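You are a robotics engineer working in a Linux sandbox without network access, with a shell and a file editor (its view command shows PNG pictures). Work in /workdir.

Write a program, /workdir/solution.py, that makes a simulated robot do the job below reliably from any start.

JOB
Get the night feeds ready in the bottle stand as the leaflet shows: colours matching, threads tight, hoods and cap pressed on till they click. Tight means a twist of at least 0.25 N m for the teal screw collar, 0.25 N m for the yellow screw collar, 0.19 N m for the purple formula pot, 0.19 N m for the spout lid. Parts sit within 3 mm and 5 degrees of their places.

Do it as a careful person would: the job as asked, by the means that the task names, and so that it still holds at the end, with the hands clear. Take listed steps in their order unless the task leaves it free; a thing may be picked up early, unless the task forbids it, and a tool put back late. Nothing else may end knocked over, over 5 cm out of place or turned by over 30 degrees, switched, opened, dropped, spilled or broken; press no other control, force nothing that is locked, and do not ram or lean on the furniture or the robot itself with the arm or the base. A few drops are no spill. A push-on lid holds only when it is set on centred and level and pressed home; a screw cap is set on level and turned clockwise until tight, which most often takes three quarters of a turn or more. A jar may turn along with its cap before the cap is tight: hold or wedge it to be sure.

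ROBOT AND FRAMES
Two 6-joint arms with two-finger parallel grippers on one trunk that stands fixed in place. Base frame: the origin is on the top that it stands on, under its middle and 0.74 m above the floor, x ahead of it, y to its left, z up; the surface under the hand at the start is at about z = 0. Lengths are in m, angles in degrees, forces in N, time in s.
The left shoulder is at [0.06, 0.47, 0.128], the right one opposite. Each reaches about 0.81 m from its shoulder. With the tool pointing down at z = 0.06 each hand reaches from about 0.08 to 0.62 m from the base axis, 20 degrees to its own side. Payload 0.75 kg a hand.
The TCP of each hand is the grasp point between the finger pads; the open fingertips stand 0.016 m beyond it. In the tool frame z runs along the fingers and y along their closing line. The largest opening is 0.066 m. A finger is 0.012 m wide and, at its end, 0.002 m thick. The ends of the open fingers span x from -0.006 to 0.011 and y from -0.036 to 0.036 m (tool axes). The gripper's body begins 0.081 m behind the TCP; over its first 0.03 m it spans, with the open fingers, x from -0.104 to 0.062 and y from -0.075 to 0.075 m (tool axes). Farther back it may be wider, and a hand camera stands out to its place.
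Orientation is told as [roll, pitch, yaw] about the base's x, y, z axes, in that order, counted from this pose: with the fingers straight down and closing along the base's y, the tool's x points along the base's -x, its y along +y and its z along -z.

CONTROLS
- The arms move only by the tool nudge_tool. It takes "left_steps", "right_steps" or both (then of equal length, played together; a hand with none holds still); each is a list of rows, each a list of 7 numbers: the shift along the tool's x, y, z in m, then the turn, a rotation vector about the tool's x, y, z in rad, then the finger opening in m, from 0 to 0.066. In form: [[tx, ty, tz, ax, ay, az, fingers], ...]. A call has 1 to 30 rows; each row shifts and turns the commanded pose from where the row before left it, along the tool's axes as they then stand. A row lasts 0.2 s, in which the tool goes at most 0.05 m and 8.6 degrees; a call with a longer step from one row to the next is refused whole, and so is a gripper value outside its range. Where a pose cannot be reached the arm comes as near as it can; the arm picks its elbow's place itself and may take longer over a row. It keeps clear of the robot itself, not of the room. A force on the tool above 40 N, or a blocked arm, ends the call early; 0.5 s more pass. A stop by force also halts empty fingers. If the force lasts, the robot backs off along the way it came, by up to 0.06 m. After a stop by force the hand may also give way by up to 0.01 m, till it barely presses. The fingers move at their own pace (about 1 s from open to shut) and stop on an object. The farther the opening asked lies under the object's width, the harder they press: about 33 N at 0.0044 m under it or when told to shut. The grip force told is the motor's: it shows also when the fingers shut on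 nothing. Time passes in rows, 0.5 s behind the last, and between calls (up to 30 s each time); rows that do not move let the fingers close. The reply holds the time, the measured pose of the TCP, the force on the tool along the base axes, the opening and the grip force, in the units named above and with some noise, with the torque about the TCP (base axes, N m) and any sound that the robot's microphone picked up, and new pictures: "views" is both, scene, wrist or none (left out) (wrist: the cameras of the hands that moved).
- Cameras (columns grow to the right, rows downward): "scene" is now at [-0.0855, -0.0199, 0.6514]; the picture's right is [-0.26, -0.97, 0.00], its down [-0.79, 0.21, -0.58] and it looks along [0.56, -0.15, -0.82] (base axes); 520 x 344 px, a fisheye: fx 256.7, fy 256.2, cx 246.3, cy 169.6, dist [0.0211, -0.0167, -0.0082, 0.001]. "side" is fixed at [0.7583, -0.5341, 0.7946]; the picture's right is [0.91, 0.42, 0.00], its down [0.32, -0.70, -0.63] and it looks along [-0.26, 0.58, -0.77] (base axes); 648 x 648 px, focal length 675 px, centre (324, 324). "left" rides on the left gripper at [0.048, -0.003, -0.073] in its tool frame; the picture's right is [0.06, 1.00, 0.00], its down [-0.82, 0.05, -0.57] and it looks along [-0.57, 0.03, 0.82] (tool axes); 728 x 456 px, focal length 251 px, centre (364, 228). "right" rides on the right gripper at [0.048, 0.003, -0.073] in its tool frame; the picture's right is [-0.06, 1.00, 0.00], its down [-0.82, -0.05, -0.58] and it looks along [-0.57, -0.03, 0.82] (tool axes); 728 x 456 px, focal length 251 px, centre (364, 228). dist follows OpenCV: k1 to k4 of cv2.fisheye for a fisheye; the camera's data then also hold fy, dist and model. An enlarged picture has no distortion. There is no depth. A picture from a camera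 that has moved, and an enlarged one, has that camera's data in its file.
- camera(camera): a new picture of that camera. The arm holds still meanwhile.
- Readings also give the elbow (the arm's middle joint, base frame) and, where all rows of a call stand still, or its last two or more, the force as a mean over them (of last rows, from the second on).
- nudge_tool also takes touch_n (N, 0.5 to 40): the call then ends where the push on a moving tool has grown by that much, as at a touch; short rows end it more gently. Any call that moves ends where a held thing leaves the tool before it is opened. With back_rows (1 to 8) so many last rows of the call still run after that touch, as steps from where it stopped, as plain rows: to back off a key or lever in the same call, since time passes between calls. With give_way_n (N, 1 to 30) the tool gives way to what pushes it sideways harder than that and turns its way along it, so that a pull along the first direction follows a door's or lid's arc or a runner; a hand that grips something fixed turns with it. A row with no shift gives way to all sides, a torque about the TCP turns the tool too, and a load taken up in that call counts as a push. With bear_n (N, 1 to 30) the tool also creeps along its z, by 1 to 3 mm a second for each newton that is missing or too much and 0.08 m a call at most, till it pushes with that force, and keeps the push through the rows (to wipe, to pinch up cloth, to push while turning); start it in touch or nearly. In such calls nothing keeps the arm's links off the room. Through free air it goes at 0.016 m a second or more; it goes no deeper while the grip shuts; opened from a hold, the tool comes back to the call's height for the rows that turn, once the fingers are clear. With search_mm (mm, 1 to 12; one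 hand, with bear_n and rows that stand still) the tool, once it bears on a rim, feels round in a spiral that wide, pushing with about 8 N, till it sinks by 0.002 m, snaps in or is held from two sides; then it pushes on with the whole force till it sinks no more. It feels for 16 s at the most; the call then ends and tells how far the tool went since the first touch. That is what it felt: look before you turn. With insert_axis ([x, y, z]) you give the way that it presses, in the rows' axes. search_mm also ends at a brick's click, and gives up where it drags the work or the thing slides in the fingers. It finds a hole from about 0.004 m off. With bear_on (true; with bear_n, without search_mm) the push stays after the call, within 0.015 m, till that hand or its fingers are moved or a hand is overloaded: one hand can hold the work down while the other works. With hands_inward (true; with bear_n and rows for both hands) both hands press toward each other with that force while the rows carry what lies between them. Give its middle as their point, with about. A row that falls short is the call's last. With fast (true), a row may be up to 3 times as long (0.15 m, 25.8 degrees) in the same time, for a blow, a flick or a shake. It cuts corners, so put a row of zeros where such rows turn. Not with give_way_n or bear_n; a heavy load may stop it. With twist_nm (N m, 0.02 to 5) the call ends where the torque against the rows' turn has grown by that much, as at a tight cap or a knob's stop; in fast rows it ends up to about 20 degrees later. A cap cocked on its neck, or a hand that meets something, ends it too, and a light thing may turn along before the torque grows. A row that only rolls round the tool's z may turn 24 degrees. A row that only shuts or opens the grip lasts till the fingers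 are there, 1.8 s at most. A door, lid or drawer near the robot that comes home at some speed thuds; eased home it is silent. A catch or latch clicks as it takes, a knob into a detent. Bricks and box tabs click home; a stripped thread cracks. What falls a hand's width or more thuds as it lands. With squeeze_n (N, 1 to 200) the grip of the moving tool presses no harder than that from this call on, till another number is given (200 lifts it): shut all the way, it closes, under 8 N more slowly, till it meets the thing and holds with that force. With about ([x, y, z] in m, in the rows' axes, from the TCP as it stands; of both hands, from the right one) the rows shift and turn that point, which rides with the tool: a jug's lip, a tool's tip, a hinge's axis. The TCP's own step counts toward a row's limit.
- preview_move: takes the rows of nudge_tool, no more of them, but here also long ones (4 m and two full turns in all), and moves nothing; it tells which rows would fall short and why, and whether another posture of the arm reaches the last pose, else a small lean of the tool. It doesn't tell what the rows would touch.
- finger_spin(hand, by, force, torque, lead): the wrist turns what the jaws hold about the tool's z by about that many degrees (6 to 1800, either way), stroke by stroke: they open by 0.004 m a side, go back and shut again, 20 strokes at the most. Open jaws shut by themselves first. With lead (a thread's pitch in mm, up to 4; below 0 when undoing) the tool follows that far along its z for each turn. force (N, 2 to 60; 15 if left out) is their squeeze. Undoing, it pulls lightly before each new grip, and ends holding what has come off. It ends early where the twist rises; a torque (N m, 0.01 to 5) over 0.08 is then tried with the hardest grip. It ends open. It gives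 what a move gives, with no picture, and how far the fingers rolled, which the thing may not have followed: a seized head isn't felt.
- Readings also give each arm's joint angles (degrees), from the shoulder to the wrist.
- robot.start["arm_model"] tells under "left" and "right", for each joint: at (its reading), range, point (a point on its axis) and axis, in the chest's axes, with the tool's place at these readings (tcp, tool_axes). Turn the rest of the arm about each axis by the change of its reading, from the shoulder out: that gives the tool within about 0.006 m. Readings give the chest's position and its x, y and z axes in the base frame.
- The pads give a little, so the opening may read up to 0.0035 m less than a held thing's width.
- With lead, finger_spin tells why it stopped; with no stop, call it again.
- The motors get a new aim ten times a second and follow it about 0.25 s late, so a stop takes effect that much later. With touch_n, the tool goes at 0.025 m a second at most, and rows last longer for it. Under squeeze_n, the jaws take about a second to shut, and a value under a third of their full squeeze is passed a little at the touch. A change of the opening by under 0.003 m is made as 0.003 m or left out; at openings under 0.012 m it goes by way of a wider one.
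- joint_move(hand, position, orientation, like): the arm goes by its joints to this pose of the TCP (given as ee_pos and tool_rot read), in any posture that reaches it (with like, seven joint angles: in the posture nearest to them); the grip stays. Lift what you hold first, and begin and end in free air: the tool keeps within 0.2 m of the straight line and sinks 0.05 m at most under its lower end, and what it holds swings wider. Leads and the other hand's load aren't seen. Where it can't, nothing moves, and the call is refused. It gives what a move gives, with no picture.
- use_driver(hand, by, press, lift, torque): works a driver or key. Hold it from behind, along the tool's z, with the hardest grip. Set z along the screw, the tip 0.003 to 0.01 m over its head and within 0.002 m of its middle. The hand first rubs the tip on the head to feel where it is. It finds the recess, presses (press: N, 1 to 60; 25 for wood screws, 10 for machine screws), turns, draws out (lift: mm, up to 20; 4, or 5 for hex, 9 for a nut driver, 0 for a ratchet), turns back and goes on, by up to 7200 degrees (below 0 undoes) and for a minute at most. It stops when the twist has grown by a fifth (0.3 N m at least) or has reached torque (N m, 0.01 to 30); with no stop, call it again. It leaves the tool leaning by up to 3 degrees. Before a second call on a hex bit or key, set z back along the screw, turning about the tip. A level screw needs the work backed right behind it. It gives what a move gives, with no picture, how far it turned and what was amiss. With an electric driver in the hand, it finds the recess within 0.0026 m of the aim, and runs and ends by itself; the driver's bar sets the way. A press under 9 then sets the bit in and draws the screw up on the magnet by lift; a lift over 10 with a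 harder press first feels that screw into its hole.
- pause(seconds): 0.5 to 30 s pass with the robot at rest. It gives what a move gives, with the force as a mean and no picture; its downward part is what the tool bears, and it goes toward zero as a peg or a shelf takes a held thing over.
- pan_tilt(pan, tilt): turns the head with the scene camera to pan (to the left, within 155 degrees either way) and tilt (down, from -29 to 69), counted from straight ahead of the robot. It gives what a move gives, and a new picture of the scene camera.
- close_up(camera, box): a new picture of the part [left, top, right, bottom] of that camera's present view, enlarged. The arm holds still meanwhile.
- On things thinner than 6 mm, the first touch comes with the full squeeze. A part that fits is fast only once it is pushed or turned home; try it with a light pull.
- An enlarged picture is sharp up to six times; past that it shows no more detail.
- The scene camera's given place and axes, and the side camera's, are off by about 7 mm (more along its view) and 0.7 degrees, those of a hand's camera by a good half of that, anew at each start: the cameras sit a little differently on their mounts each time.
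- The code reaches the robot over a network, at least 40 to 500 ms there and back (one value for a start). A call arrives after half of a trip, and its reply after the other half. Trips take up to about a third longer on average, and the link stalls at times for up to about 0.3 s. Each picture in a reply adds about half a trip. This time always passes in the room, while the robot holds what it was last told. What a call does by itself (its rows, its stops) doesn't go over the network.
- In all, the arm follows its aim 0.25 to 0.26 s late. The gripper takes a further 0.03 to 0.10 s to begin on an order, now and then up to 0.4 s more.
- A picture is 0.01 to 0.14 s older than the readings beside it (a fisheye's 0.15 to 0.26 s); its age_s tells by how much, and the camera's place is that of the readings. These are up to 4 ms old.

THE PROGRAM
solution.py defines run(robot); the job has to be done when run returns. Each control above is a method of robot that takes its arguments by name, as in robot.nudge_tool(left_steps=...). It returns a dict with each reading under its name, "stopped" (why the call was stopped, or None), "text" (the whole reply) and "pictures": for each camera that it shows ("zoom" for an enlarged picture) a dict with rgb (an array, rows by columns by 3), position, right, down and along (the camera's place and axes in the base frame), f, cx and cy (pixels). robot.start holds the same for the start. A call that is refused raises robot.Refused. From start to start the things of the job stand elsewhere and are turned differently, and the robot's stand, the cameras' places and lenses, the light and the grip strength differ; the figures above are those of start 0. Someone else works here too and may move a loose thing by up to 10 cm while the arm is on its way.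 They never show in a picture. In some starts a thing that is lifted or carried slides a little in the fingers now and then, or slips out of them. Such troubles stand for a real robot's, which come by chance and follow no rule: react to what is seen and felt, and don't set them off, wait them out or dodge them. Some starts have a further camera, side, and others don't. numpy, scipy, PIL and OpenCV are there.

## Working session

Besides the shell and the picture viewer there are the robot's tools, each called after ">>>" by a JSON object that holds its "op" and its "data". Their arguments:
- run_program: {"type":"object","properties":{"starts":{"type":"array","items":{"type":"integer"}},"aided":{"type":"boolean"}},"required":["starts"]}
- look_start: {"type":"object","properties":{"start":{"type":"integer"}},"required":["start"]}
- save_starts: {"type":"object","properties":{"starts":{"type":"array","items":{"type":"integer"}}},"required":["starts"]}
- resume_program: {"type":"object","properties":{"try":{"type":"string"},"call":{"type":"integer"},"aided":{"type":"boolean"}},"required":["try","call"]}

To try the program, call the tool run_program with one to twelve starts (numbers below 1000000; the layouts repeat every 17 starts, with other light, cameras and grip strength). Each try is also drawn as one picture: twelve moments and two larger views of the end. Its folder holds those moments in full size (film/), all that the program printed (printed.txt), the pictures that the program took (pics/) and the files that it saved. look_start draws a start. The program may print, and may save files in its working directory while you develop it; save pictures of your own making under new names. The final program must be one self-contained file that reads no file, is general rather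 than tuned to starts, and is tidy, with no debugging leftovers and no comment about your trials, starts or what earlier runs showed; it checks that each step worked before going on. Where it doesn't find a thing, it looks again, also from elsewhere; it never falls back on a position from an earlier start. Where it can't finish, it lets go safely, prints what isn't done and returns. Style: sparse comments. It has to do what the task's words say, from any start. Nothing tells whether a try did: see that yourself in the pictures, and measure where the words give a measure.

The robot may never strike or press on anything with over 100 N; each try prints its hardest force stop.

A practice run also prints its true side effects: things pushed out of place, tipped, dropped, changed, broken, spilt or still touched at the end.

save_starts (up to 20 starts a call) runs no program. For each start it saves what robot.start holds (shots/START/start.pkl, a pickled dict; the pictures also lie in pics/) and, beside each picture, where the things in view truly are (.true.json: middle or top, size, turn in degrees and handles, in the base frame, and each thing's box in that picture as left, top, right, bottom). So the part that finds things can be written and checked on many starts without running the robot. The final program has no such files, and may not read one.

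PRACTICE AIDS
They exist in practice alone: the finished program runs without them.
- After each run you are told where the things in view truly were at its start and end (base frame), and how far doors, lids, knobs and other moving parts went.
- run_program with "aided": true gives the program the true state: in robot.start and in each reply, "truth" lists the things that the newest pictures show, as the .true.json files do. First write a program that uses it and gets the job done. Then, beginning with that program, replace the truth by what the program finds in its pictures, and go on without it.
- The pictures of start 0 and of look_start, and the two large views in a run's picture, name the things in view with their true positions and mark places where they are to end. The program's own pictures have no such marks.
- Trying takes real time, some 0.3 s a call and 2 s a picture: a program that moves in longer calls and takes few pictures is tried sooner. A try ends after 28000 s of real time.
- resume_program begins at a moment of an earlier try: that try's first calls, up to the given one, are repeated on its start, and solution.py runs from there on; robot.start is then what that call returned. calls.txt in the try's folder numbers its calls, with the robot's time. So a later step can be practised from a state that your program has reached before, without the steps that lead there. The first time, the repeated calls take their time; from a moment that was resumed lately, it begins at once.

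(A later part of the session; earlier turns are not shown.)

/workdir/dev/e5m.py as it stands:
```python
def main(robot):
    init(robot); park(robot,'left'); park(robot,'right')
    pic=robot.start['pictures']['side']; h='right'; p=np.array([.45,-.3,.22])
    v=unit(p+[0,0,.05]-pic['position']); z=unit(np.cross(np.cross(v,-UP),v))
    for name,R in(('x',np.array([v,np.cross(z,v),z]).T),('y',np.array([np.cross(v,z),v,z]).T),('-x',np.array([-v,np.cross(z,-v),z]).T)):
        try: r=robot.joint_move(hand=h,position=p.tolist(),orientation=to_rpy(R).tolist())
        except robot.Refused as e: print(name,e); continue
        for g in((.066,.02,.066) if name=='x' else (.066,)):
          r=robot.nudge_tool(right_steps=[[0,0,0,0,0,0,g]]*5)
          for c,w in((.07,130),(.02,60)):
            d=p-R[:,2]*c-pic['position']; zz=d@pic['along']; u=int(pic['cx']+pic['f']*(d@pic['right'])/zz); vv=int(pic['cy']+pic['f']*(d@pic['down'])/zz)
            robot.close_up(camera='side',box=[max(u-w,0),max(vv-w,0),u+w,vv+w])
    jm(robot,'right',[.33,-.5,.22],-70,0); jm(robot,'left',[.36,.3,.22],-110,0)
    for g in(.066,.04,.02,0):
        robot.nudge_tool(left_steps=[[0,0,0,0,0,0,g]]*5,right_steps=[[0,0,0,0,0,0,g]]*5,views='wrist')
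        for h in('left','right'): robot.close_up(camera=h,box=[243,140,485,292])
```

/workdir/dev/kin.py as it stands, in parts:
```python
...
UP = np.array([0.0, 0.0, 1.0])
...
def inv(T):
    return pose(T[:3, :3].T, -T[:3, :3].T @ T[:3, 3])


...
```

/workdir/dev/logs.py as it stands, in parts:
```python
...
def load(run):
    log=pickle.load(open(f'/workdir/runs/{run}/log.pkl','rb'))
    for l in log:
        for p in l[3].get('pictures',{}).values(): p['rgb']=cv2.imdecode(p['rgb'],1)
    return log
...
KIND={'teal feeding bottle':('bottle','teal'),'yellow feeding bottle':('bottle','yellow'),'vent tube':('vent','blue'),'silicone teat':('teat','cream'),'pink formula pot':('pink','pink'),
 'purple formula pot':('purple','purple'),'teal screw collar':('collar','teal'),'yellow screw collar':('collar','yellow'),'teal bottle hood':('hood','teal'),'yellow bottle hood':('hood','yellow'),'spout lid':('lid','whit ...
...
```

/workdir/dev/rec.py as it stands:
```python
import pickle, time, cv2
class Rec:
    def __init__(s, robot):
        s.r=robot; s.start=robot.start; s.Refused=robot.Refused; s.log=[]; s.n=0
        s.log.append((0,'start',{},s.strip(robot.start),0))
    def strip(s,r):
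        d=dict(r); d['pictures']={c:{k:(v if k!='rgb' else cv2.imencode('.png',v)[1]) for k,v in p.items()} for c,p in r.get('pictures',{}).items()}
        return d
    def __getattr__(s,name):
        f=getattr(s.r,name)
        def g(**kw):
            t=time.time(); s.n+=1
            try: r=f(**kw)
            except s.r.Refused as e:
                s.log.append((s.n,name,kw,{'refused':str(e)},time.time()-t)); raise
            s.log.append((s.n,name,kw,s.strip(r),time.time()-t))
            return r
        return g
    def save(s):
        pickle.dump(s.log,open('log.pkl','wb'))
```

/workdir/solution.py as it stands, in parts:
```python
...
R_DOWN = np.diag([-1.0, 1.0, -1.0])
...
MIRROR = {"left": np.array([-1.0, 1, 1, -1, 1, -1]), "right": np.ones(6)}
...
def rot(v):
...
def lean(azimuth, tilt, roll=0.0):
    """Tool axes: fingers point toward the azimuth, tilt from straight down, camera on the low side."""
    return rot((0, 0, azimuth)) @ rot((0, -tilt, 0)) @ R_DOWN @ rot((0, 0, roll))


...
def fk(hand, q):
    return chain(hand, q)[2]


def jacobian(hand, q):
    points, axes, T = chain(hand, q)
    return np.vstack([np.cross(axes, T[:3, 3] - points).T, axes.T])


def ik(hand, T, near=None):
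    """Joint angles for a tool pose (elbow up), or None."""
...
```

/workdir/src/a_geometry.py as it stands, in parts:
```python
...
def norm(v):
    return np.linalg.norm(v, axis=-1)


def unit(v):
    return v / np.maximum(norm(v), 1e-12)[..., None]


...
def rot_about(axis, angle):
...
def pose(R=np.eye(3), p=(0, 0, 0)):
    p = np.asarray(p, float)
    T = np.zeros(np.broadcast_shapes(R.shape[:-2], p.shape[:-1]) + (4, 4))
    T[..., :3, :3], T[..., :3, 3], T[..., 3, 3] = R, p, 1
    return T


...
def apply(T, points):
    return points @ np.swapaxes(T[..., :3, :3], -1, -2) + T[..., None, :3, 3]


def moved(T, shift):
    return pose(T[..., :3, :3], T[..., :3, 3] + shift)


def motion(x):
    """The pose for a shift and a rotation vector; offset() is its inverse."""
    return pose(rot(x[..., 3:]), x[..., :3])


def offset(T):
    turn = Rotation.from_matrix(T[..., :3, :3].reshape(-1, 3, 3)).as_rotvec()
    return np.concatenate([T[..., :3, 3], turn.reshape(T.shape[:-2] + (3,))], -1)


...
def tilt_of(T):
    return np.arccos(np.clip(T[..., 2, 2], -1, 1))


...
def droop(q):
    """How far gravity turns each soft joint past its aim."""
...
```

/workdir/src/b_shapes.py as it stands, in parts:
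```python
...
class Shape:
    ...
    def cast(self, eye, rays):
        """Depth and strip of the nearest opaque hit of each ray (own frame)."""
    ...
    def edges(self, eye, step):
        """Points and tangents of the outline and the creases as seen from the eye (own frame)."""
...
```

View /workdir/dev/m.png

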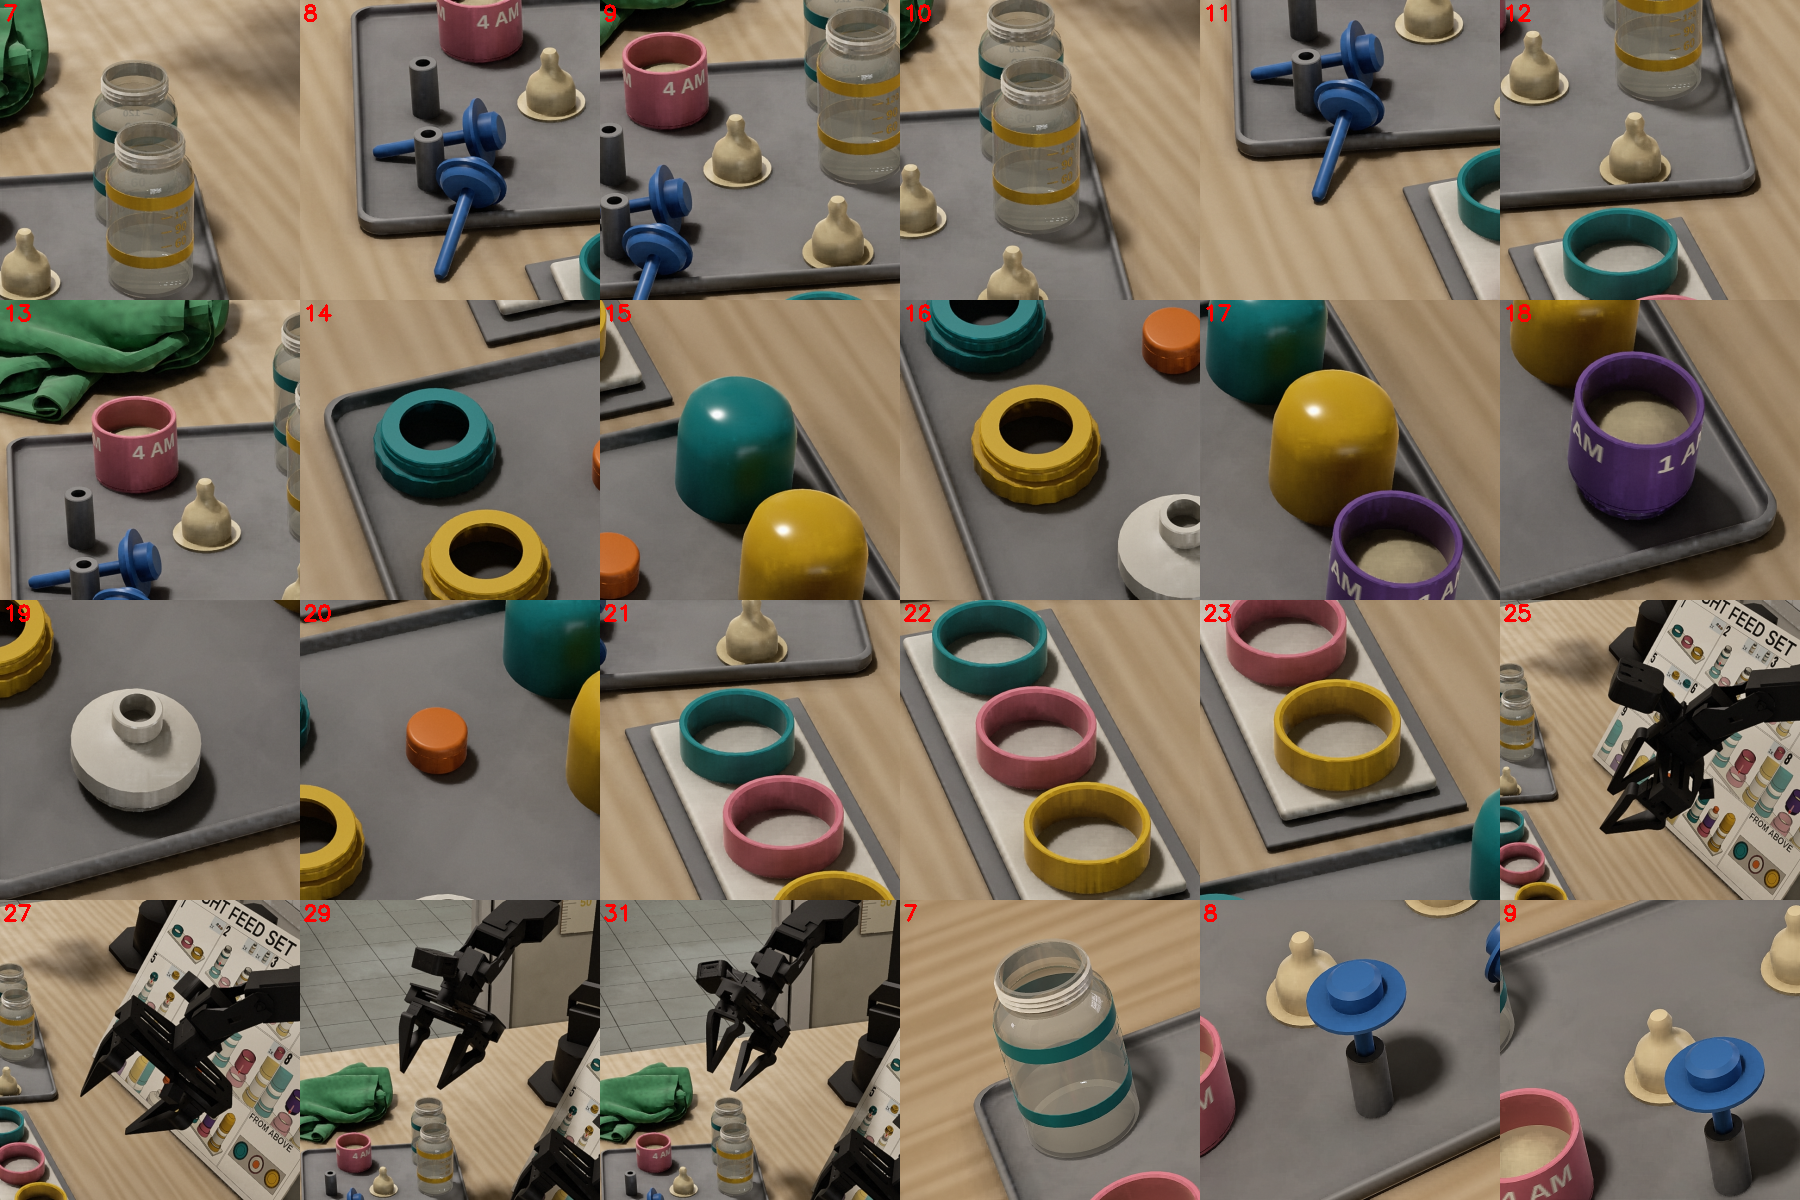

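```bash
cd /workdir/src && cat > c_vision.py <<'EOF'
# ---------------------------------------------------------------- pictures

# One finger in the tool frame, y counted from its half of the opening.
FINGER_OUTLINE = MM * np.array([[16.8, 23, -30], [7.5, 3.3, 16.1], [7.5, 0, 16.1], [-1.9, 0, 16.1],
                                [-25.3, 6.5, -48]])
FINGER_HULL = np.vstack([FINGER_OUTLINE, MM * np.array([
    [32, 7, -48], [32, 32, -48], [-27, 7, -52], [-27, 32, -52], [25, 8, -68], [25, 32, -68],
    [-20, 8, -72], [-20, 32, -72]])])


def fingers(points, gap):
    return [(points + [0, gap / 2, 0]) * [1, side, 1] for side in (-1, 1)]


def ramp(x):
    return np.clip(x + 0.5, 0, 1)


class Picture:
    def __init__(self, data, balance=1.0):
        self.f = float(data["f"])
        self.centre = np.array([data["cx"], data["cy"]], float) - 0.5
        u, _, vt = np.linalg.svd(np.array([data["right"], data["down"], data["along"]], float).T)
        self.told = pose(u @ vt, data["position"])
        self.image = cv2.GaussianBlur((data["rgb"] * balance).astype(np.float32), (0, 0), 0.7)
        self.hsv = cv2.cvtColor(cv2.GaussianBlur(self.image, (0, 0), 0.6), cv2.COLOR_RGB2HSV)
        self.size = np.array(self.image.shape[1::-1])
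        self.covered = np.zeros(self.image.shape[:2], np.float32)
        self.gap = math.inf
        self.mount = np.eye(4)
        self.maps = {}

    def project(self, points):
        return self.centre + self.f * points[..., :2] / np.maximum(points[..., 2:], 2 * MM)

    def rays(self, uv):
        return np.concatenate([(uv - self.centre) / self.f, np.ones(uv.shape[:-1] + (1,))], -1)

    def inside(self, uv, margin=0):
        return np.all((uv >= margin) & (uv <= self.size - 1 - margin), -1)

    def sample(self, layer, uv):
        flat = uv.astype(np.float32).reshape(len(uv), -1, 2)
        found = cv2.remap(layer, flat, None, cv2.INTER_LINEAR, borderMode=cv2.BORDER_REPLICATE)
        return found.reshape(uv.shape[:-1] + layer.shape[2:])

    def likeness(self, colour):
        """How well each pixel matches the colour, from 0 to 1."""
        if colour not in self.maps:
            hue, width, s0, s1, v0, v1 = COLOURS[colour]
            h, s, v = np.moveaxis(self.hsv, -1, 0)
            self.maps[colour] = (ramp((width - np.abs((h - hue + 180) % 360 - 180)) / (0.35 * width))
                                 * ramp((s - s0) / 0.1) * ramp((s1 - s) / 0.1)
                                 * ramp((v - v0) / 20) * ramp((v1 - v) / 20)).astype(np.float32)
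        return self.maps[colour]

    def cover_fingers(self, mount, gap):
        self.mount, self.gap = mount, gap
        for hull in fingers(FINGER_HULL, gap):
            uv = np.clip(self.project(apply(inv(mount), hull)), -9999, 9999).astype(np.int32)
            cv2.fillConvexPoly(self.covered, cv2.convexHull(uv), 1.0)
        self.covered = cv2.dilate(self.covered, np.ones((7, 7)))

    def behind_fingers(self, points):
        between = np.abs(apply(self.mount, points)[:, 1]) < self.gap / 2 - 2 * MM
        return (self.sample(self.covered, self.project(points)) > 0.5) & ~between

    def pixel_rates(self, points, normals):
        """Pixels gained along the normals for a shift of the points (camera frame)."""
        depth = points[:, 2:]
        return self.f / depth * np.c_[normals, -(normals * points[:, :2]).sum(1) / depth[:, 0]]

    def normals(self, points, tangents):
        t = unit(self.project(points + 1e-4 * tangents) - self.project(points))
        return np.c_[t[:, 1], -t[:, 0]]


def white_balance(pictures):
    """Gains that make the trays, the least coloured part of the work area, a grey of 110."""
    grid = np.mgrid[0.36:0.65:0.005, -0.42:0.46:0.005, 0:1].reshape(3, -1).T
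    pixels = []
    for picture in pictures:
        points = apply(inv(picture.told), grid)
        uv = picture.project(points)
        uv = uv[picture.inside(uv) & (points[:, 2] > 0.05) & (norm(points) < 1.1)]
        pixels.append(picture.sample(picture.image, uv)[picture.sample(picture.covered, uv) < 0.5])
    pixels = np.vstack(pixels)
    pixels = pixels[pixels.max(1) > 0.45 * np.median(pixels.max(1))]
    saturation = 1 - pixels.min(1) / pixels.max(1)
    return 110 / np.median(pixels[saturation <= np.quantile(saturation, 0.2)], 0)


def find_mount(picture, nominal, gap):
    """The hand camera's true pose in the tool frame, from the outline of the black fingers."""
    points, tangents = [], []
    for side, corners in zip((-1, 1), fingers(FINGER_OUTLINE, gap)):
        for a, count, end in ((0, 24, 0.95), (2, 6, 0.85), (3, 24, 0.7)):
            edge = corners[a + 1] - corners[a]
            points.append(corners[a] + np.linspace(0.1, end, count)[:, None] * edge)
            tangents.append(np.tile(-side * edge, (count, 1)))
    points, tangents = np.vstack(points), np.vstack(tangents)
    prior = np.diag(1 / np.r_[[3.5 * MM] * 3, [0.3 * DEG] * 3] ** 2)
    brightness, x = picture.image.max(-1), np.zeros(6)
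    for reach in (30, 25, 20, 12, 8, 5, 3, 2, 2):
        view = inv(nominal @ motion(x))
        seen = apply(view, points)
        uv, normals = picture.project(seen), picture.normals(seen, tangents @ view[:3, :3].T)
        t = np.arange(-reach - 2, reach + 2.1, 0.5)
        line = picture.sample(brightness, uv[:, None] + t[:, None] * normals[:, None])
        rise = (line[:, 6:-2] - line[:, 2:-6]) * (line[:, :-8] < 75)
        best = rise.argmax(1)
        error, strength = t[4:-4][best], np.clip(rise.max(1) / 25, 0, 1)
        rates = picture.pixel_rates(seen, normals)
        J, sigma, step = -np.c_[rates, np.cross(seen, rates)], max(reach / 4, 0.7), np.zeros(6)
        for _ in range(5):
            weight = strength / (sigma ** 2 + (error - J @ step) ** 2)
            step = np.linalg.solve(prior + J.T @ (J * weight[:, None]), J.T @ (weight * error) - prior @ x)
        x += step
    return nominal @ motion(x), np.mean(strength * (np.abs(error) < 1.1))


def nearest_hits(rays, bodies):
    """For each ray the depth, the body and whether its own colour shows; bodies are (thing, pose)."""
    depth, who = np.full(len(rays), np.inf), np.full(len(rays), -1)
    own, directions = np.zeros(len(rays), bool), unit(rays)
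    for k, (thing, A) in enumerate(bodies):
        shape = thing.shape
        middle = A[:3, :3] @ shape.middle + A[:3, 3]
        near = np.nonzero(middle @ middle - (directions @ middle) ** 2 < 1.04 * shape.bound ** 2)[0]
        if len(near):
            t, strip = shape.cast(inv(A)[:3, 3], rays[near] @ A[:3, :3])
            front = t < depth[near]
            depth[near[front]], who[near[front]], own[near[front]] = t[front], k, shape.own[strip[front]]
    return depth, who, own


def in_view(picture, shape, A):
    middle = A[:3, :3] @ shape.middle + A[:3, 3]
    return middle[2] > 0.03 and picture.inside(picture.project(middle), -shape.bound * picture.f / middle[2])


class Outline:
    """The edges of a thing that should show in a picture. Normals point away from its colour."""

    def __init__(self, picture, thing, A, others):
        self.picture, self.colour = picture, thing.colour
        distance = norm(A[:3, :3] @ thing.shape.middle + A[:3, 3])
        points, tangents = thing.shape.edges(inv(A)[:3, 3], max(3.5 * distance / picture.f, 1.3 * MM))
        seen = apply(A, points)
        uv, normals = picture.project(seen), picture.normals(seen, tangents @ A[:3, :3].T)
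        aside = np.maximum(0.4 * MM * picture.f / np.maximum(seen[:, 2:], MM), 0.6) * normals
        bodies = [(thing, A)] + others
        hits = nearest_hits(picture.rays(np.vstack([uv - aside, uv + aside, uv])), bodies)
        depth, who, own = [layer.reshape(3, -1) for layer in hits]
        alike = own & np.array([other.colour == thing.colour for other, _ in bodies])[who]
        keep = (picture.inside(uv, 4) & (seen[:, 2] > 0.02) & (depth[2] > seen[:, 2] - 1.5 * MM)
                & ((who == 0) & own)[:2].any(0) & ~picture.behind_fingers(seen))
        normals[alike[1] & ~alike[0]] *= -1
        self.points, self.uv, self.normals = points[keep], uv[keep], normals[keep]
        self.outer = ~(alike[0] & alike[1])[keep]

    def candidates(self, reach):
        """Offsets and strengths of the edges that lie along each normal."""
        picture, n = self.picture, self.normals
        t = np.arange(-reach - 3, reach + 4.0)
        line = self.uv[:, None] + t[:, None] * n[:, None]
        band = line[:, :, None] + np.c_[-n[:, 1], n[:, 0]][:, None, None] * np.array([[-1.2], [0], [1.2]])
        rgb = picture.sample(picture.image, band).mean(2)
        like = picture.sample(picture.likeness(self.colour), band).mean(2)
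        within, beyond = np.maximum(like[:, :-6], like[:, 1:-5]), np.minimum(like[:, 6:], like[:, 5:-1])
        slope = norm(rgb[:, 2:] - rgb[:, :-2])[:, 2:-2] / 2
        contrast = (slope / (0.03 * rgb.max(-1)[:, 3:-3] + 2)) ** 2
        outer = within * (1 - (0.3 if self.colour == "grey" else 0.95) * beyond)
        strength = np.where(self.outer[:, None], outer, 0.4 * within * beyond) * contrast / (1 + contrast)
        a, b, c = slope[:, :-2], slope[:, 1:-1], slope[:, 2:]
        between = np.clip(0.5 * (a - c) / np.minimum(a - 2 * b + c, -1e-6), -0.5, 0.5)
        return t[4:-4] + between, strength[:, 1:-1] * (b >= a) * (b > c) * picture.inside(line[:, 4:-4], 1)

    def best_shift(self, spread):
        """The shift of the whole outline, within this covariance, that best parts its colour off."""
        reach = np.minimum(3.5 * np.sqrt(np.diag(spread)), 90)
        step = max(1.5, reach.max() / 25)
        shifts = np.mgrid[-reach[0]:reach[0]:step, -reach[1]:reach[1]:step].reshape(2, -1).T
        like = cv2.GaussianBlur(self.picture.likeness(self.colour), (0, 0), step / 2)
        some = np.nonzero(self.outer)[0][::1 + self.outer.sum() // 80]
        uv, n = self.uv[some, None] + shifts, (1 + step) * self.normals[some, None]
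        score = (self.picture.sample(like, uv - n) - self.picture.sample(like, uv + n)).mean(0)
        return shifts[np.argmax(score - 0.01 * (shifts @ np.linalg.inv(spread) * shifts).sum(1))]


class Sighting:
    """A thing's pose in the camera frame, fitted to its edges from a guess with a covariance.
    H and g give the cost of small moves from that pose, support the share of edges found."""

    def __init__(self, picture, thing, guess, spread, others):
        self.A, self.support, self.edges, self.shown = guess, 0.0, 0, 0.0
        line = Outline(picture, thing, guess, others)
        self.edges = line.outer.sum()
        if self.edges < 10:
            return
        x, middle = np.zeros(6), np.tile(line.points.mean(0), (2, 1))
        J = self.rates(picture, middle, np.eye(2))
        pixels = J @ spread @ J.T + np.eye(2)
        if np.trace(pixels) > 4.0 ** 2 and thing.colour != "grey":
            x = spread @ J.T @ np.linalg.solve(pixels, line.best_shift(pixels))
        width = np.clip(math.sqrt(np.trace(pixels)), 2.0, 0.04 * np.ptp(line.uv, axis=0).max() + 1.5)
        for width in np.geomspace(width, 1.1, 2 + int(width > 2.5) + int(width > 4.5)):
            self.A = guess @ motion(x)
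            line = Outline(picture, thing, self.A, others)
            if line.outer.sum() < 10:
                return
            offsets, strength = line.candidates(int(2.5 * width + 3))
            for _ in range(4):
                self.A = guess @ motion(x)
                now = ((picture.project(apply(self.A, line.points)) - line.uv) * line.normals).sum(1)
                error = offsets - now[:, None]
                match = strength * np.exp(-0.5 * (error / width) ** 2)
                found = match.sum(1)
                error, found = (match * error).sum(1) / (found + 1e-9), found / (found + 0.15)
                J, weight = self.rates(picture, line.points, line.normals), found / width ** 2
                self.H, self.g = J.T @ (J * weight[:, None]), J.T @ (weight * error)
                x = np.linalg.solve(np.eye(6) + spread @ self.H, spread @ (self.g + self.H @ x))
        self.edges, self.support = line.outer.sum(), found[line.outer].mean()
        self.line = line

    def rates(self, picture, points, normals):
        rates = picture.pixel_rates(apply(self.A, points), normals) @ self.A[:3, :3]
        return np.c_[rates, np.cross(points, rates)]


def match_colour(picture, thing, A, like, others, reach):
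    """Slides the thing's coloured area over the picture: the best score and its shift in pixels."""
    shape = thing.shape
    middle = A[:3, :3] @ shape.middle + A[:3, 3]
    radius = shape.bound * picture.f * norm(middle) / middle[2] ** 2
    step = radius / 22
    half, slide = 26, int(reach * picture.f / middle[2] / step) + 1

    def grid(n):
        return picture.project(middle) + step * np.mgrid[-n:n + 1, -n:n + 1][::-1].transpose(1, 2, 0)

    _, _, own = nearest_hits(picture.rays(grid(half).reshape(-1, 2)), [(thing, A)])
    own = own.reshape(2 * half + 1, -1).astype(np.float32)
    around = cv2.dilate(own, np.ones((9, 9))) - cv2.dilate(own, np.ones((2, 2)))
    uv = grid(half + slide)
    depth, _, _ = nearest_hits(picture.rays(uv.reshape(-1, 2)), others)
    free = ((depth.reshape(uv.shape[:2]) > middle[2]) & picture.inside(uv)
            & (picture.sample(picture.covered, uv) < 0.5)).astype(np.float32)
    seen = picture.sample(like, uv) * free
    hit, shown, spill = [cv2.matchTemplate(a, b, cv2.TM_CCORR) for a, b in
                         ((seen, own), (free, own), (seen, around))]
    score = hit / (0.75 * shown + 0.25 * own.sum() + 1.5 * spill + 1)
    row, column = np.unravel_index(score.argmax(), score.shape)
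    return score[row, column], step * (np.array([column, row]) - slide)


EOF
cat > d_world.py <<'EOF'
# ---------------------------------------------------------------- where things are

TRAY_FLOOR, STAND_FLOOR = 0.004, 0.0124
WORK_AREA = np.array([[0.27, -0.56], [0.72, 0.60]])


def uncertainty(shape, across, along, tilt):
    """Covariance of a pose in its own frame, tilting about the shape's middle."""
    lever = np.eye(6)
    lever[:3, 3:] = np.cross(np.eye(3), shape.middle)
    return lever @ np.diag(np.array([across, across, along, tilt, tilt, 0.0]) ** 2) @ lever.T


def lying_tilt(shape):
    """The tilt at which a shape lies on its side, and how high its origin then is."""
    tilts = DEG * np.arange(60, 121)[:, None]
    r, z = shape.points.T
    sink = (r * np.sin(tilts) - z * np.cos(tilts)).max(1)
    low = np.argmin(sink + 0.5 * shape.height * np.cos(tilts[:, 0]))
    return tilts[low, 0], sink[low]


class Thing:
    """T is the pose of its foot: in the base frame, or in the tool frame while it is held."""

    def __init__(self, world, kind, colour):
        self.kind, self.colour, self.shape = kind, colour, SHAPES[kind]
        self.name = f"{colour} {kind}"
        self.at = world.allot(np.zeros(6))
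        self.T = self.holder = self.seat = None
        self.seen = self.missed = False
        world.things.append(self)

    def place(self, x):
        T = self.T @ motion(x[..., self.at])
        return self.holder.place(x) @ T if self.holder else T

    def states(self):
        return np.r_[self.at, self.holder.at] if self.holder else self.at

    def rests(self, fallen):
        """Poses that the thing may have on the table, at x = y = 0."""
        if self.kind == "ring":
            return [pose(p=UP * STAND_FLOOR)]
        poses = [pose(p=UP * TRAY_FLOOR)]
        if fallen or self.kind == "vent":
            tilt, height = lying_tilt(self.shape)
            poses += [pose(rot_about(2, a) @ rot_about(1, tilt), UP * (height + TRAY_FLOOR))
                      for a in np.arange(24) * math.pi / 12]
        if fallen:
            poses.append(pose(rot_about(1, math.pi), UP * (self.shape.height + TRAY_FLOOR)))
        return poses

    def rest_spread(self, T):
        if self.kind == "vent" or tilt_of(T) > 20 * DEG:
            return uncertainty(self.shape, 3 * MM, 3 * MM, 7 * DEG)
        return uncertainty(self.shape, 5 * MM, (0.4 if self.kind == "ring" else 2) * MM, 0.4 * DEG)


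class World:
    """A Kalman filter over the poses of the things and the errors of the arms and cameras."""

    def __init__(self):
        self.x, self.P, self.things = np.zeros(0), np.zeros((0, 0)), []

    def allot(self, sigmas):
        at = len(self.x) + np.arange(len(sigmas))
        self.x, self.P = np.pad(self.x, (0, len(at))), np.pad(self.P, (0, len(at)))
        self.P[at, at] = np.square(sigmas)
        return at

    def put(self, thing, T, spread, holder=None):
        thing.T, thing.holder, thing.missed = T, holder, False
        self.P[thing.at], self.P[:, thing.at] = 0, 0
        self.P[np.ix_(thing.at, thing.at)] = spread

    def loosen(self, thing, across, along, tilt):
        self.P[np.ix_(thing.at, thing.at)] += uncertainty(thing.shape, across, along, tilt)

    def fade(self, at, sigmas, kept):
        self.x[at] *= kept
        self.P[at] *= kept
        self.P[:, at] *= kept
        self.P[at, at] += (1 - kept ** 2) * np.square(sigmas)

    def where(self, thing):
        return thing.place(self.x)

    def known(self):
        return [thing for thing in self.things if thing.T is not None]

    def relative(self, camera, thing):
        """The thing's pose in the camera frame and its derivative by the state."""
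        at = np.union1d(camera.at, thing.states())
        x = np.tile(self.x, (len(at) + 1, 1))
        x[1 + np.arange(len(at)), at] += 1e-6
        A = inv(camera.view(x)) @ thing.place(x)
        G = np.zeros((6, len(self.x)))
        G[:, at] = offset(inv(A[0]) @ A[1:]).T / 1e-6
        return A[0], G

    def bodies(self, picture, camera, but=None):
        view = inv(camera.view(self.x))
        bodies = [(thing, view @ self.where(thing)) for thing in self.known() if thing is not but]
        return [(thing, A) for thing, A in bodies if in_view(picture, thing.shape, A)]

    @staticmethod
    def fit_error(picture, shape, A):
        """What a fit to edges gets wrong however many edges it has."""
        sight = shape.middle - inv(A)[:3, 3]
        across = 0.1 * MM + 0.25 * norm(sight) / picture.f
        spread = uncertainty(shape, across, across, 0.4 * DEG + across / shape.bound)
        spread[:3, :3] += np.outer(sight, sight) * (0.003 + 0.7 * across / shape.radius) ** 2
        return spread

    def correct(self, picture, camera, sightings, x0, P0):
        for _ in range(3):
            info, pull = np.zeros_like(P0), np.zeros_like(x0)
            for thing, sighting in sightings:
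                A, G = self.relative(camera, thing)
                soften = np.linalg.inv(np.eye(6) + sighting.H @ self.fit_error(picture, thing.shape, A))
                error = G @ (self.x - x0) - offset(inv(sighting.A) @ A)
                info += G.T @ soften @ sighting.H @ G
                pull += G.T @ soften @ (sighting.g + sighting.H @ error)
            P = np.linalg.solve(np.eye(len(x0)) + P0 @ info, P0)
            self.x, self.P = x0 + P @ pull, (P + P.T) / 2

    def observe(self, picture, camera):
        """Fits the things in view, the plainest first, and corrects the state by them."""
        def plainness(body):
            thing, A = body
            faint = thing.colour in ("grey", "cream", "white") or thing.holder is not None
            return faint, norm(A[:3, 3]) / thing.shape.radius / picture.inside(picture.project(A[:3, 3])).clip(0.3)

        for thing in self.things:
            thing.seen = False
        x0, P0, sightings = self.x.copy(), self.P.copy(), []
        for thing, A in sorted(self.bodies(picture, camera), key=plainness):
            if thing.shape.radius * picture.f / norm(A[:3, 3]) < 9:
                continue
            A, G = self.relative(camera, thing)
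            spread = G @ self.P @ G.T + self.fit_error(picture, thing.shape, A)
            others = self.bodies(picture, camera, but=thing)
            for slack, needed in ((0.7, 0.45), (4.0, 0.58)):
                loose = uncertainty(thing.shape, slack * MM, slack * MM / 2, 1.5 * slack * DEG)
                sighting = Sighting(picture, thing, A, spread + loose, others)
                if sighting.edges < 15 or sighting.support > needed:
                    break
            thing.sighting = sighting
            if sighting.edges < 15 or sighting.support <= needed:
                thing.missed |= sighting.edges > 40 and sighting.support < 0.3
                continue
            shift = offset(inv(A) @ sighting.A)
            if shift @ np.linalg.solve(np.eye(6) + sighting.H @ spread, sighting.H @ shift) > 25:
                P0[np.ix_(thing.at, thing.at)] += 2 * loose
            thing.seen, thing.missed = True, False
            sightings.append((thing, sighting))
            self.correct(picture, camera, sightings, x0, P0)
        for thing in self.known():
            thing.T = thing.T @ motion(self.x[thing.at])
            self.x[thing.at] = 0

    def candidates(self, picture, camera, thing, fallen):
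        """Scores and poses of the places where a picture may show a thing that isn't placed."""
        C, others = camera.view(self.x), self.bodies(picture, camera, but=thing)
        like = picture.likeness(thing.colour) * (1 - picture.covered)
        uv = np.argwhere(like > 0.1)[:, ::-1]
        _, who, _ = nearest_hits(picture.rays(uv.astype(float)), others)
        taken = np.zeros_like(like)
        taken[uv[who >= 0, 1], uv[who >= 0, 0]] = 1
        like = like * (1 - cv2.dilate(taken, np.ones((3, 3))))

        def on_table(rest, pixel):
            ray = C[:3, :3] @ picture.rays(pixel)
            middle = rest[:3, :3] @ thing.shape.middle + rest[:3, 3]
            spot = C[:3, 3] + ray * (middle[2] - C[2, 3]) / min(ray[2], -1e-3)
            return moved(rest, spot - middle)

        found, rests = [], thing.rests(fallen)
        _, _, sizes, centres = cv2.connectedComponentsWithStats((like > 0.5).astype(np.uint8))
        for size, centre in zip(sizes[1:, cv2.CC_STAT_AREA], centres[1:]):
            spot = on_table(rests[0], centre)[:3, 3]
            area = size * (norm(spot - C[:3, 3]) / picture.f) ** 2
            if area < 80 * MM * MM or np.any(spot[:2] < WORK_AREA[0]) or np.any(spot[:2] > WORK_AREA[1]):
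                continue
            tried = []
            for rest in rests:
                A = inv(C) @ on_table(rest, centre)
                if in_view(picture, thing.shape, A):
                    score, shift = match_colour(picture, thing, A, like, others, 0.7 * thing.shape.bound)
                    tried.append((score, on_table(rest, centre + shift)))
            for score, T in sorted(tried, key=lambda t: -t[0])[:3]:
                if score > 0.3:
                    sighting = Sighting(picture, thing, inv(C) @ T, thing.rest_spread(T), others)
                    found.append((math.sqrt(score * sighting.support), C @ sighting.A))
        return found

    def search(self, pictures, camera, wanted, fallen=False):
        """Places those of the wanted things that the pictures show, the surest first."""
        wanted, found = list(wanted), {}
        while wanted:
            for thing in wanted:
                if thing.name not in found:
                    found[thing.name] = max(
                        [c for p in pictures for c in self.candidates(p, camera.of(p), thing, fallen)],
                        key=lambda c: c[0], default=(0, None))
            thing = max(wanted, key=lambda t: found[t.name][0])
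            score, T = found[thing.name]
            if score < 0.45:
                break
            thing.score = score
            self.put(thing, T, thing.rest_spread(T) + uncertainty(thing.shape, 0.01, 0, 0))
            wanted.remove(thing)
            found = {name: (s, U) for name, (s, U) in found.items()
                     if U is not None and s > 0.7 and norm(U[:3, 3] - T[:3, 3]) > 0.09}


EOF
```

```text
(no output)
```

```bash
cd /workdir/src && python - <<'EOF'
import re
s=open('d_world.py').read()
s=s.replace("def relative(self, camera, thing):","def relative(self, picture, thing):").replace("np.union1d(camera.at, thing.states())","np.union1d(picture.camera.at, thing.states())")
s=s.replace("camera.view(x)","picture.view(x)").replace("camera.view(self.x)","picture.view(self.x)")
s=s.replace("self.relative(camera, thing)","self.relative(picture, thing)").replace("picture, camera","picture").replace("pictures, camera","pictures").replace("p, camera.of(p), thing","p, thing")
open('d_world.py','w').write(s)
s=open('c_vision.py').read()
s=s.replace("""    def __init__(self, data, balance=1.0):
        self.f =""","""    def __init__(self, data, camera):
        self.camera = camera
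        self.f =""").replace('data["rgb"] * balance','data["rgb"] * camera.balance')
s=s.replace("""    def project(self, points):
        return self.centre""","""    def view(self, x):
        return self.camera.view(x, self.told)

    def project(self, points):
        return self.centre""")
open('c_vision.py','w').write(s)
EOF
cat > e_arm.py <<'EOF'
# ---------------------------------------------------------------- the robot

OPEN = 0.066
STIFFNESS = np.array([43, 265, 227, 10.4, 37.1, 10.4])
FRICTION = DEG * np.array([0.28, 0, 0.4, 0.12, 0.08, 0.25])
WANDER = np.r_[[0.7 * MM] * 3, [0.15 * DEG] * 3]


class Head:
    def __init__(self, robot, world):
        self.robot, self.balance = robot, 1.0
        self.at = world.allot([6 * MM] * 3 + [0.7 * DEG] * 3)
        self.whole = None

    def view(self, x, told):
        error = x[..., self.at]
        return pose(rot(error[..., 3:]) @ told[:3, :3], told[:3, 3] + error[..., :3])

    def zoom(self, point, half_angle):
        if self.whole is None:
            self.whole = Picture(self.robot.pan_tilt(pan=0, tilt=45)["pictures"]["scene"], self)
        whole = self.whole
        ray = unit(apply(inv(whole.told), np.array([point]))[0])
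        half = whole.f * half_angle
        centre = whole.centre + whole.f * math.acos(ray[2]) * unit(ray[:2])
        centre = np.clip(centre, half, whole.size - half)
        box = [int(v) for v in np.r_[centre - half, centre + half]]
        return self.robot.close_up(camera="scene", box=box)["pictures"]["zoom"]

    def survey(self):
        shots = [self.zoom([0.5, y, 0.03], 13 * DEG) for y in (0.04, 0.35, -0.27)]
        if np.isscalar(self.balance):
            self.balance = white_balance([Picture(shot, self) for shot in shots])
        return [Picture(shot, self) for shot in shots]


class Arm:
    """q holds the joint angles as the motors read them; the world's state makes them true."""

    def __init__(self, robot, world, hand):
        self.robot, self.world, self.hand = robot, world, hand
        self.sign = 1 if hand == "left" else -1
        self.shoulder = np.array([0.06, 0.47 * self.sign, 0.128])
        self.at = world.allot(np.r_[DEG * np.array([2, 2, 2, 4, 2, 2]), 0.5, 0.5, 1.0,
                                    [4 * MM] * 3, 0.4 * DEG, 0.4 * DEG, 0,
                                    [0.5 * MM] * 3, [0.3 * DEG] * 3, WANDER])
        world.x[self.at[7]] = 1.0
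        self.balance, self.held = 1.0, None
        self.q = ik(self.reading(robot.start))
        told = Picture(robot.start["pictures"][hand], self).told
        self.nominal = self.mount = inv(moved(self.reading(robot.start), self.shoulder)) @ told
        self.aim = fk(self.q - droop(self.q))
        self.opening, self.gap = OPEN, robot.start[hand + "_finger_gap"]
        self.side, self.trim = np.zeros(6, int), np.zeros((3, 6))

    def reading(self, reply):
        R = Rotation.from_euler("xyz", reply[self.hand + "_tool_rot"], degrees=True).as_matrix()
        return pose(R @ R_DOWN, reply[self.hand + "_ee_pos"] - self.shoulder)

    def bend(self, x, q):
        c = x[..., self.at]
        return c[..., :6] + droop(q) * (c[..., 6:9] @ np.eye(6)[[1, 2, 4]])

    def ends(self, x):
        c = x[..., self.at]
        return moved(motion(c[..., 9:15]), self.shoulder), motion(c[..., 15:21] + c[..., 21:27])

    def place(self, x, q=None):
        q = self.q if q is None else q
        base, tip = self.ends(x)
        return base @ fk(q + self.bend(x, q)) @ tip

    def view(self, x, told):
        return self.place(x) @ self.mount

    def tool(self, q=None):
        return self.place(self.world.x, q)

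    def solve(self, T):
        base, tip = self.ends(self.world.x)
        real = ik(inv(base) @ T @ inv(tip))
        q = real - self.bend(self.world.x, real)
        q = real - self.bend(self.world.x, q)
        return np.where(real[..., 2:3] > ELBOW_BEND + 6 * DEG, q, real)

    def arrive(self, q):
        self.world.fade(self.at[21:], WANDER, math.exp(-np.abs(q - self.q).sum() / (60 * DEG)))
        self.q = q

    def read(self, reply):
        self.arrive(ik(self.reading(reply)))
        self.gap, self.reply = reply[self.hand + "_finger_gap"], reply
        return reply

    def shoot(self, data=None):
        picture = Picture(data or self.robot.camera(camera=self.hand)["pictures"][self.hand], self)
        picture.cover_fingers(self.mount, self.gap)
        self.arrive(ik(moved(picture.told @ inv(self.nominal), -self.shoulder)))
        return picture

    def look(self):
        picture = self.shoot()
        self.world.observe(picture)
        return picture

    def calibrate(self):
        """Finds the camera's mount and colour cast; True if the fingers showed well enough."""
        data = self.robot.camera(camera=self.hand)["pictures"][self.hand]
        self.balance = self.balance * white_balance([self.shoot(data)])
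        self.mount, support = find_mount(self.shoot(data), self.nominal, self.gap)
        self.world.observe(self.shoot(data))
        return support > 0.55

    def rows(self, joints):
        """Rows that take the commanded pose to that of these joint angles."""
        start, change = self.aim, offset(inv(self.aim) @ fk(joints))
        count = math.ceil(max(norm(change[:3]) / 0.045, norm(change[3:]) / (8 * DEG), 1))
        rows = []
        for i in range(1, count + 1):
            aim = start @ motion(change * i / count)
            rows.append(offset(inv(self.aim) @ aim).tolist() + [self.opening])
            self.aim = aim
        return rows

    def send(self, rows, **options):
        for i in range(0, len(rows), 30):
            reply = self.read(self.robot.nudge_tool(**{self.hand + "_steps": rows[i:i + 30]}, **options))
            if reply["stopped"]:
                break
        return reply

    def aim_for(self, q, wrench=None):
        """The command that makes the soft, sticky joints rest at q and push with the wrench."""
        sag = droop(q)
        stick = FRICTION + [0, 0.6 * sag[1], 0, 0, 0, 0]
        aim = q - sag + self.side * stick + self.trim[self.side, np.arange(6)]
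        return aim if wrench is None else aim + jacobian(q).T @ wrench / STIFFNESS

    def follow(self, path, speed=0.14, rest=2, **options):
        """Moves through joint angles in free air and learns from where the arm comes to rest."""
        rows, start = [], self.q
        for goal in path:
            change = goal - start
            asked = np.abs(change) > DEG * np.array([0.03, 0.04, 0.06, 0.1, 0.08, 0.15])
            self.side = np.where(asked, np.sign(change), self.side).astype(int)
            steps = fk(start + np.linspace(0, 1, 9)[:, None] * change)
            length = max(norm(np.diff(steps[:, :3, 3], axis=0)).sum(), 0.22 * np.abs(change).max())
            count = math.ceil(length / (0.2 * speed))
            for s in np.arange(1, count + 1) / count:
                rows += self.rows(self.aim_for(start + (s - 0.1 * math.sin(2 * math.pi * s)) * change))
            start = goal
        reply = self.send(rows + [[0, 0, 0, 0, 0, 0, self.opening]] * rest, **options)
        if not reply["stopped"] and rest:
            miss = np.clip(start - self.q, -0.3 * DEG, 0.3 * DEG)
            self.trim *= 0.9
            self.trim[self.side, np.arange(6)] += 0.6 * miss * asked
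        return reply

    def jump(self, q):
        """A joint move; it also makes the commanded pose known again."""
        T = self.aim = fk(q - droop(q))
        rpy = Rotation.from_matrix(T[:3, :3] @ R_DOWN).as_euler("xyz", degrees=True)
        self.side = np.zeros(6, int)
        return self.read(self.robot.joint_move(
            hand=self.hand, position=(T[:3, 3] + self.shoulder).tolist(), orientation=rpy.tolist(),
            like=np.insert(q * MIRROR[self.hand] / DEG, 2, 0).tolist()))

    def grip(self, opening, **options):
        self.opening = opening
        return self.send([[0, 0, 0, 0, 0, 0, opening]], **options)

    def posture(self, x, y, z, azimuth, tilt):
        """Joint angles for a pose given for the left arm and mirrored for the right."""
        T = pose(lean(self.sign * azimuth * DEG, tilt * DEG), (x, self.sign * y, z))
        return ik(moved(T, -self.shoulder))


EOF
cd /workdir/dev && cat > x1.py <<'EOF'
def main(robot):
    world=World(); head=Head(robot,world); arms=[Arm(robot,world,h) for h in('left','right')]
    for a in arms:
        q=a.posture(.36,.55,.28,15,10); a.follow([q],speed=.2,rest=0); a.jump(q)
    head.survey()
    for a in arms:
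        for i,p in enumerate([(.37,.34,.22,-22,0),(.45,.2,.24,-50,30),(.43,.42,.17,-30,15),(.5,.22,.2,5,20)]):
            q=a.posture(*p); r=a.follow([q],speed=.18); print(a.hand,r['stopped'],((a.q-q)/DEG).round(2)); a.shoot()
        a.jump(a.posture(.36,.55,.28,15,10))
def run(robot):
    robot=Rec(robot)
    try: main(robot)
    finally: robot.save()
EOF
cat > build.sh <<'EOF'
#!/bin/bash
# build.sh final | build.sh extra1.py extra2.py ...
cd /workdir; if [ "$1" = final ]; then cat src/[a-z]_*.py > solution.py; else (cat src/[a-z]_*.py dev/rec.py; for f in "$@"; do cat dev/$f; done) > solution.py; fi
cat src/[a-z]_*.py > dev/sol.py; python -m py_compile solution.py && rm -rf __pycache__ && wc -l solution.py
EOF
chmod +x build.sh && ./build.sh x1.py && cat > t1.py <<'EOF'
from sol import *
import pickle,time
from logs import load,KIND
class Replay:
    def __init__(s,log): s.start=log[0][3]
def make(log):
    world=World(); rb=Replay(log); head=Head(rb,world); arms={h:Arm(rb,world,h) for h in('left','right')}
    for k,c in [('ring','teal'),('ring','pink'),('ring','yellow'),('bottle','teal'),('bottle','yellow'),('vent','blue'),('vent','blue'),('teat','cream'),('teat','cream'),('collar','teal'),('collar','yellow'),('hood','teal'),('hood','yellow'),('base pot','pink'),('top pot','purple'),('lid','white'),('cap','orange')]: Thing(world,k,c)
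    return world,head,arms
def truths(log):
    out={}
    for l in log:
        for t in l[3].get('truth') or []:
            c=np.array(t['centre'])
            if t['name']=='bottle stand':
                a=np.radians(t['yaw']); u=np.array([np.cos(a),np.sin(a),0])
                for k,col in((-1,'teal'),(0,'pink'),(1,'yellow')): out[col+' ring',0]=(c+k*.085*u)*[1,1,0]+[0,0,.0222],0
            elif t['name'] in KIND:
                k,col=KIND[t['name']]; k={'pink':'base pot','purple':'top pot'}.get(k,k); n=f'{col} {k}'
                i=0 if k not in('vent','teat') or (n,0) not in out or norm(out[n,0][0]-c)<.01 else 1
                out[n,i]=c,t['tilt']
    return out
def errors(world,tr):
    E={}
    for i,t in enumerate(world.things):
        if t.T is None or t.kind=='peg': continue
        T=world.where(t); m=T[:3,:3]@t.shape.middle+T[:3,3]; c=[v for k,v in tr.items() if k[0]==t.name]
        if c: c=min(c,key=lambda v:norm(v[0]-m)); E[i,t.name]=np.r_[(m-c[0])*1000,tilt_of(T)/DEG-c[1]]
    return E
def overlay(pic,world,scale=1,gain=1.1):
    im=cv2.resize(np.clip(pic.image[...,::-1]*gain,0,255).astype(np.uint8),None,fx=scale,fy=scale,interpolation=cv2.INTER_CUBIC)
    B=world.bodies(pic)
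    for t,A in B:
        o=Outline(pic,t,A,[b for b in B if b[0] is not t])
        for p,out in zip(o.uv,o.outer): cv2.circle(im,tuple(np.round(((p+.5)*scale-.5)*16).astype(int)),11,((0,255,0) if t.seen else (0,0,255)) if out else (255,255,255),-1,cv2.LINE_AA,4)
    return im
if __name__=='__main__':
    log=load('007_start15'); world,head,arms=make(log); tr=truths(log)
    shots=[l[3]['pictures']['zoom'] for l in log if l[1]=='close_up' and l[2]['camera']=='scene']
    head.balance=white_balance([Picture(s,head) for s in shots]); P=[Picture(s,head) for s in shots]; print(head.balance)
    t=time.time(); world.search(P,world.things); print(time.time()-t)
    print([(t.name,round(t.score,2)) for t in world.known()])
    ims=[]
    for p in P: t=time.time(); world.observe(p); print(time.time()-t,[(t.name,round(t.sighting.support,2)) for t in world.things if t.seen]); ims.append(overlay(p,world))
    for k,v in errors(world,tr).items(): print(k,v.round(1))
    cv2.imwrite('m.png',np.hstack(ims))
EOF
python t1.py
```

```text
952 solution.py
[0.8663658  0.89239377 0.94099396]
9.386453866958618
[('teal ring', 0.76), ('pink ring', 0.77), ('yellow ring', 0.79), ('yellow bottle', 0.5), ('blue vent', 0.68), ('blue vent', 0.65), ('cream teat', 0.78), ('cream teat', 0.58), ('teal collar', 0.79), ('yellow collar', 0.81), ('teal hood', 0.83), ('yellow hood', 0.88), ('pink base pot', 0.73), ('purple top pot', 0.73), ('white lid', 0.56), ('orange cap', 0.74)]
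0.12587189674377441 [('teal collar', np.float64(0.79)), ('yellow collar', np.float64(0.8)), ('teal hood', np.float64(0.78)), ('yellow hood', np.float64(0.83)), ('purple top pot', np.float64(0.73)), ('white lid', np.float64(0.73)), ('orange cap', np.float64(0.74))]
0.17189550399780273 [('teal ring', np.float64(0.75)), ('pink ring', np.float64(0.76)), ('yellow ring', np.float64(0.75)), ('yellow bottle', np.float64(0.63)), ('blue vent', np.float64(0.59)), ('blue vent', np.float64(0.72)), ('cream teat', np.float64(0.84)), ('cream teat', np.float64(0.73)), ('teal collar', np.float64(0.86))]
0.07993626594543457 [('yellow bottle', np.float64(0.59)), ('blue vent', np.float64(0.55)), ('cream teat', np.float64(0.85)), ('cream teat', np.float64(0.68)), ('pink base pot', np.float64(0.76))]
(0, 'teal ring') [ -7.  -10.6  -0.    0.8]
(1, 'pink ring') [-7.4 -9.4  0.   1. ]
(2, 'yellow ring') [-7.5 -8.4  0.   0.9]
(4, 'yellow bottle') [ -9.1 -11.8   0.4   0.2]
(5, 'blue vent') [ -9.7 -11.7   0.    1.8]
(6, 'blue vent') [ 68.1 -50.2 -23.4  90.6]
(7, 'cream teat') [ -8.2 -10.7   0.3   0.1]
(8, 'cream teat') [ -8.3 -12.1  -0.1   0.1]
(9, 'teal collar') [-5.2 -7.3 -0.7  0. ]
(10, 'yellow collar') [-4.3 -6.  -1.1  0. ]
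(11, 'teal hood') [-2.8 -4.3 -2.3  0.1]
(12, 'yellow hood') [-4.1 -4.1 -0.4  0.3]
(13, 'pink base pot') [ -6.  -14.3  -2.6   0.7]
(14, 'purple top pot') [-2.4 -1.6 -3.1  0.2]
(15, 'white lid') [ 4.6  0.8 -0.6  0.4]
(16, 'orange cap') [-4.6 -5.8 -0.4  0. ]
```

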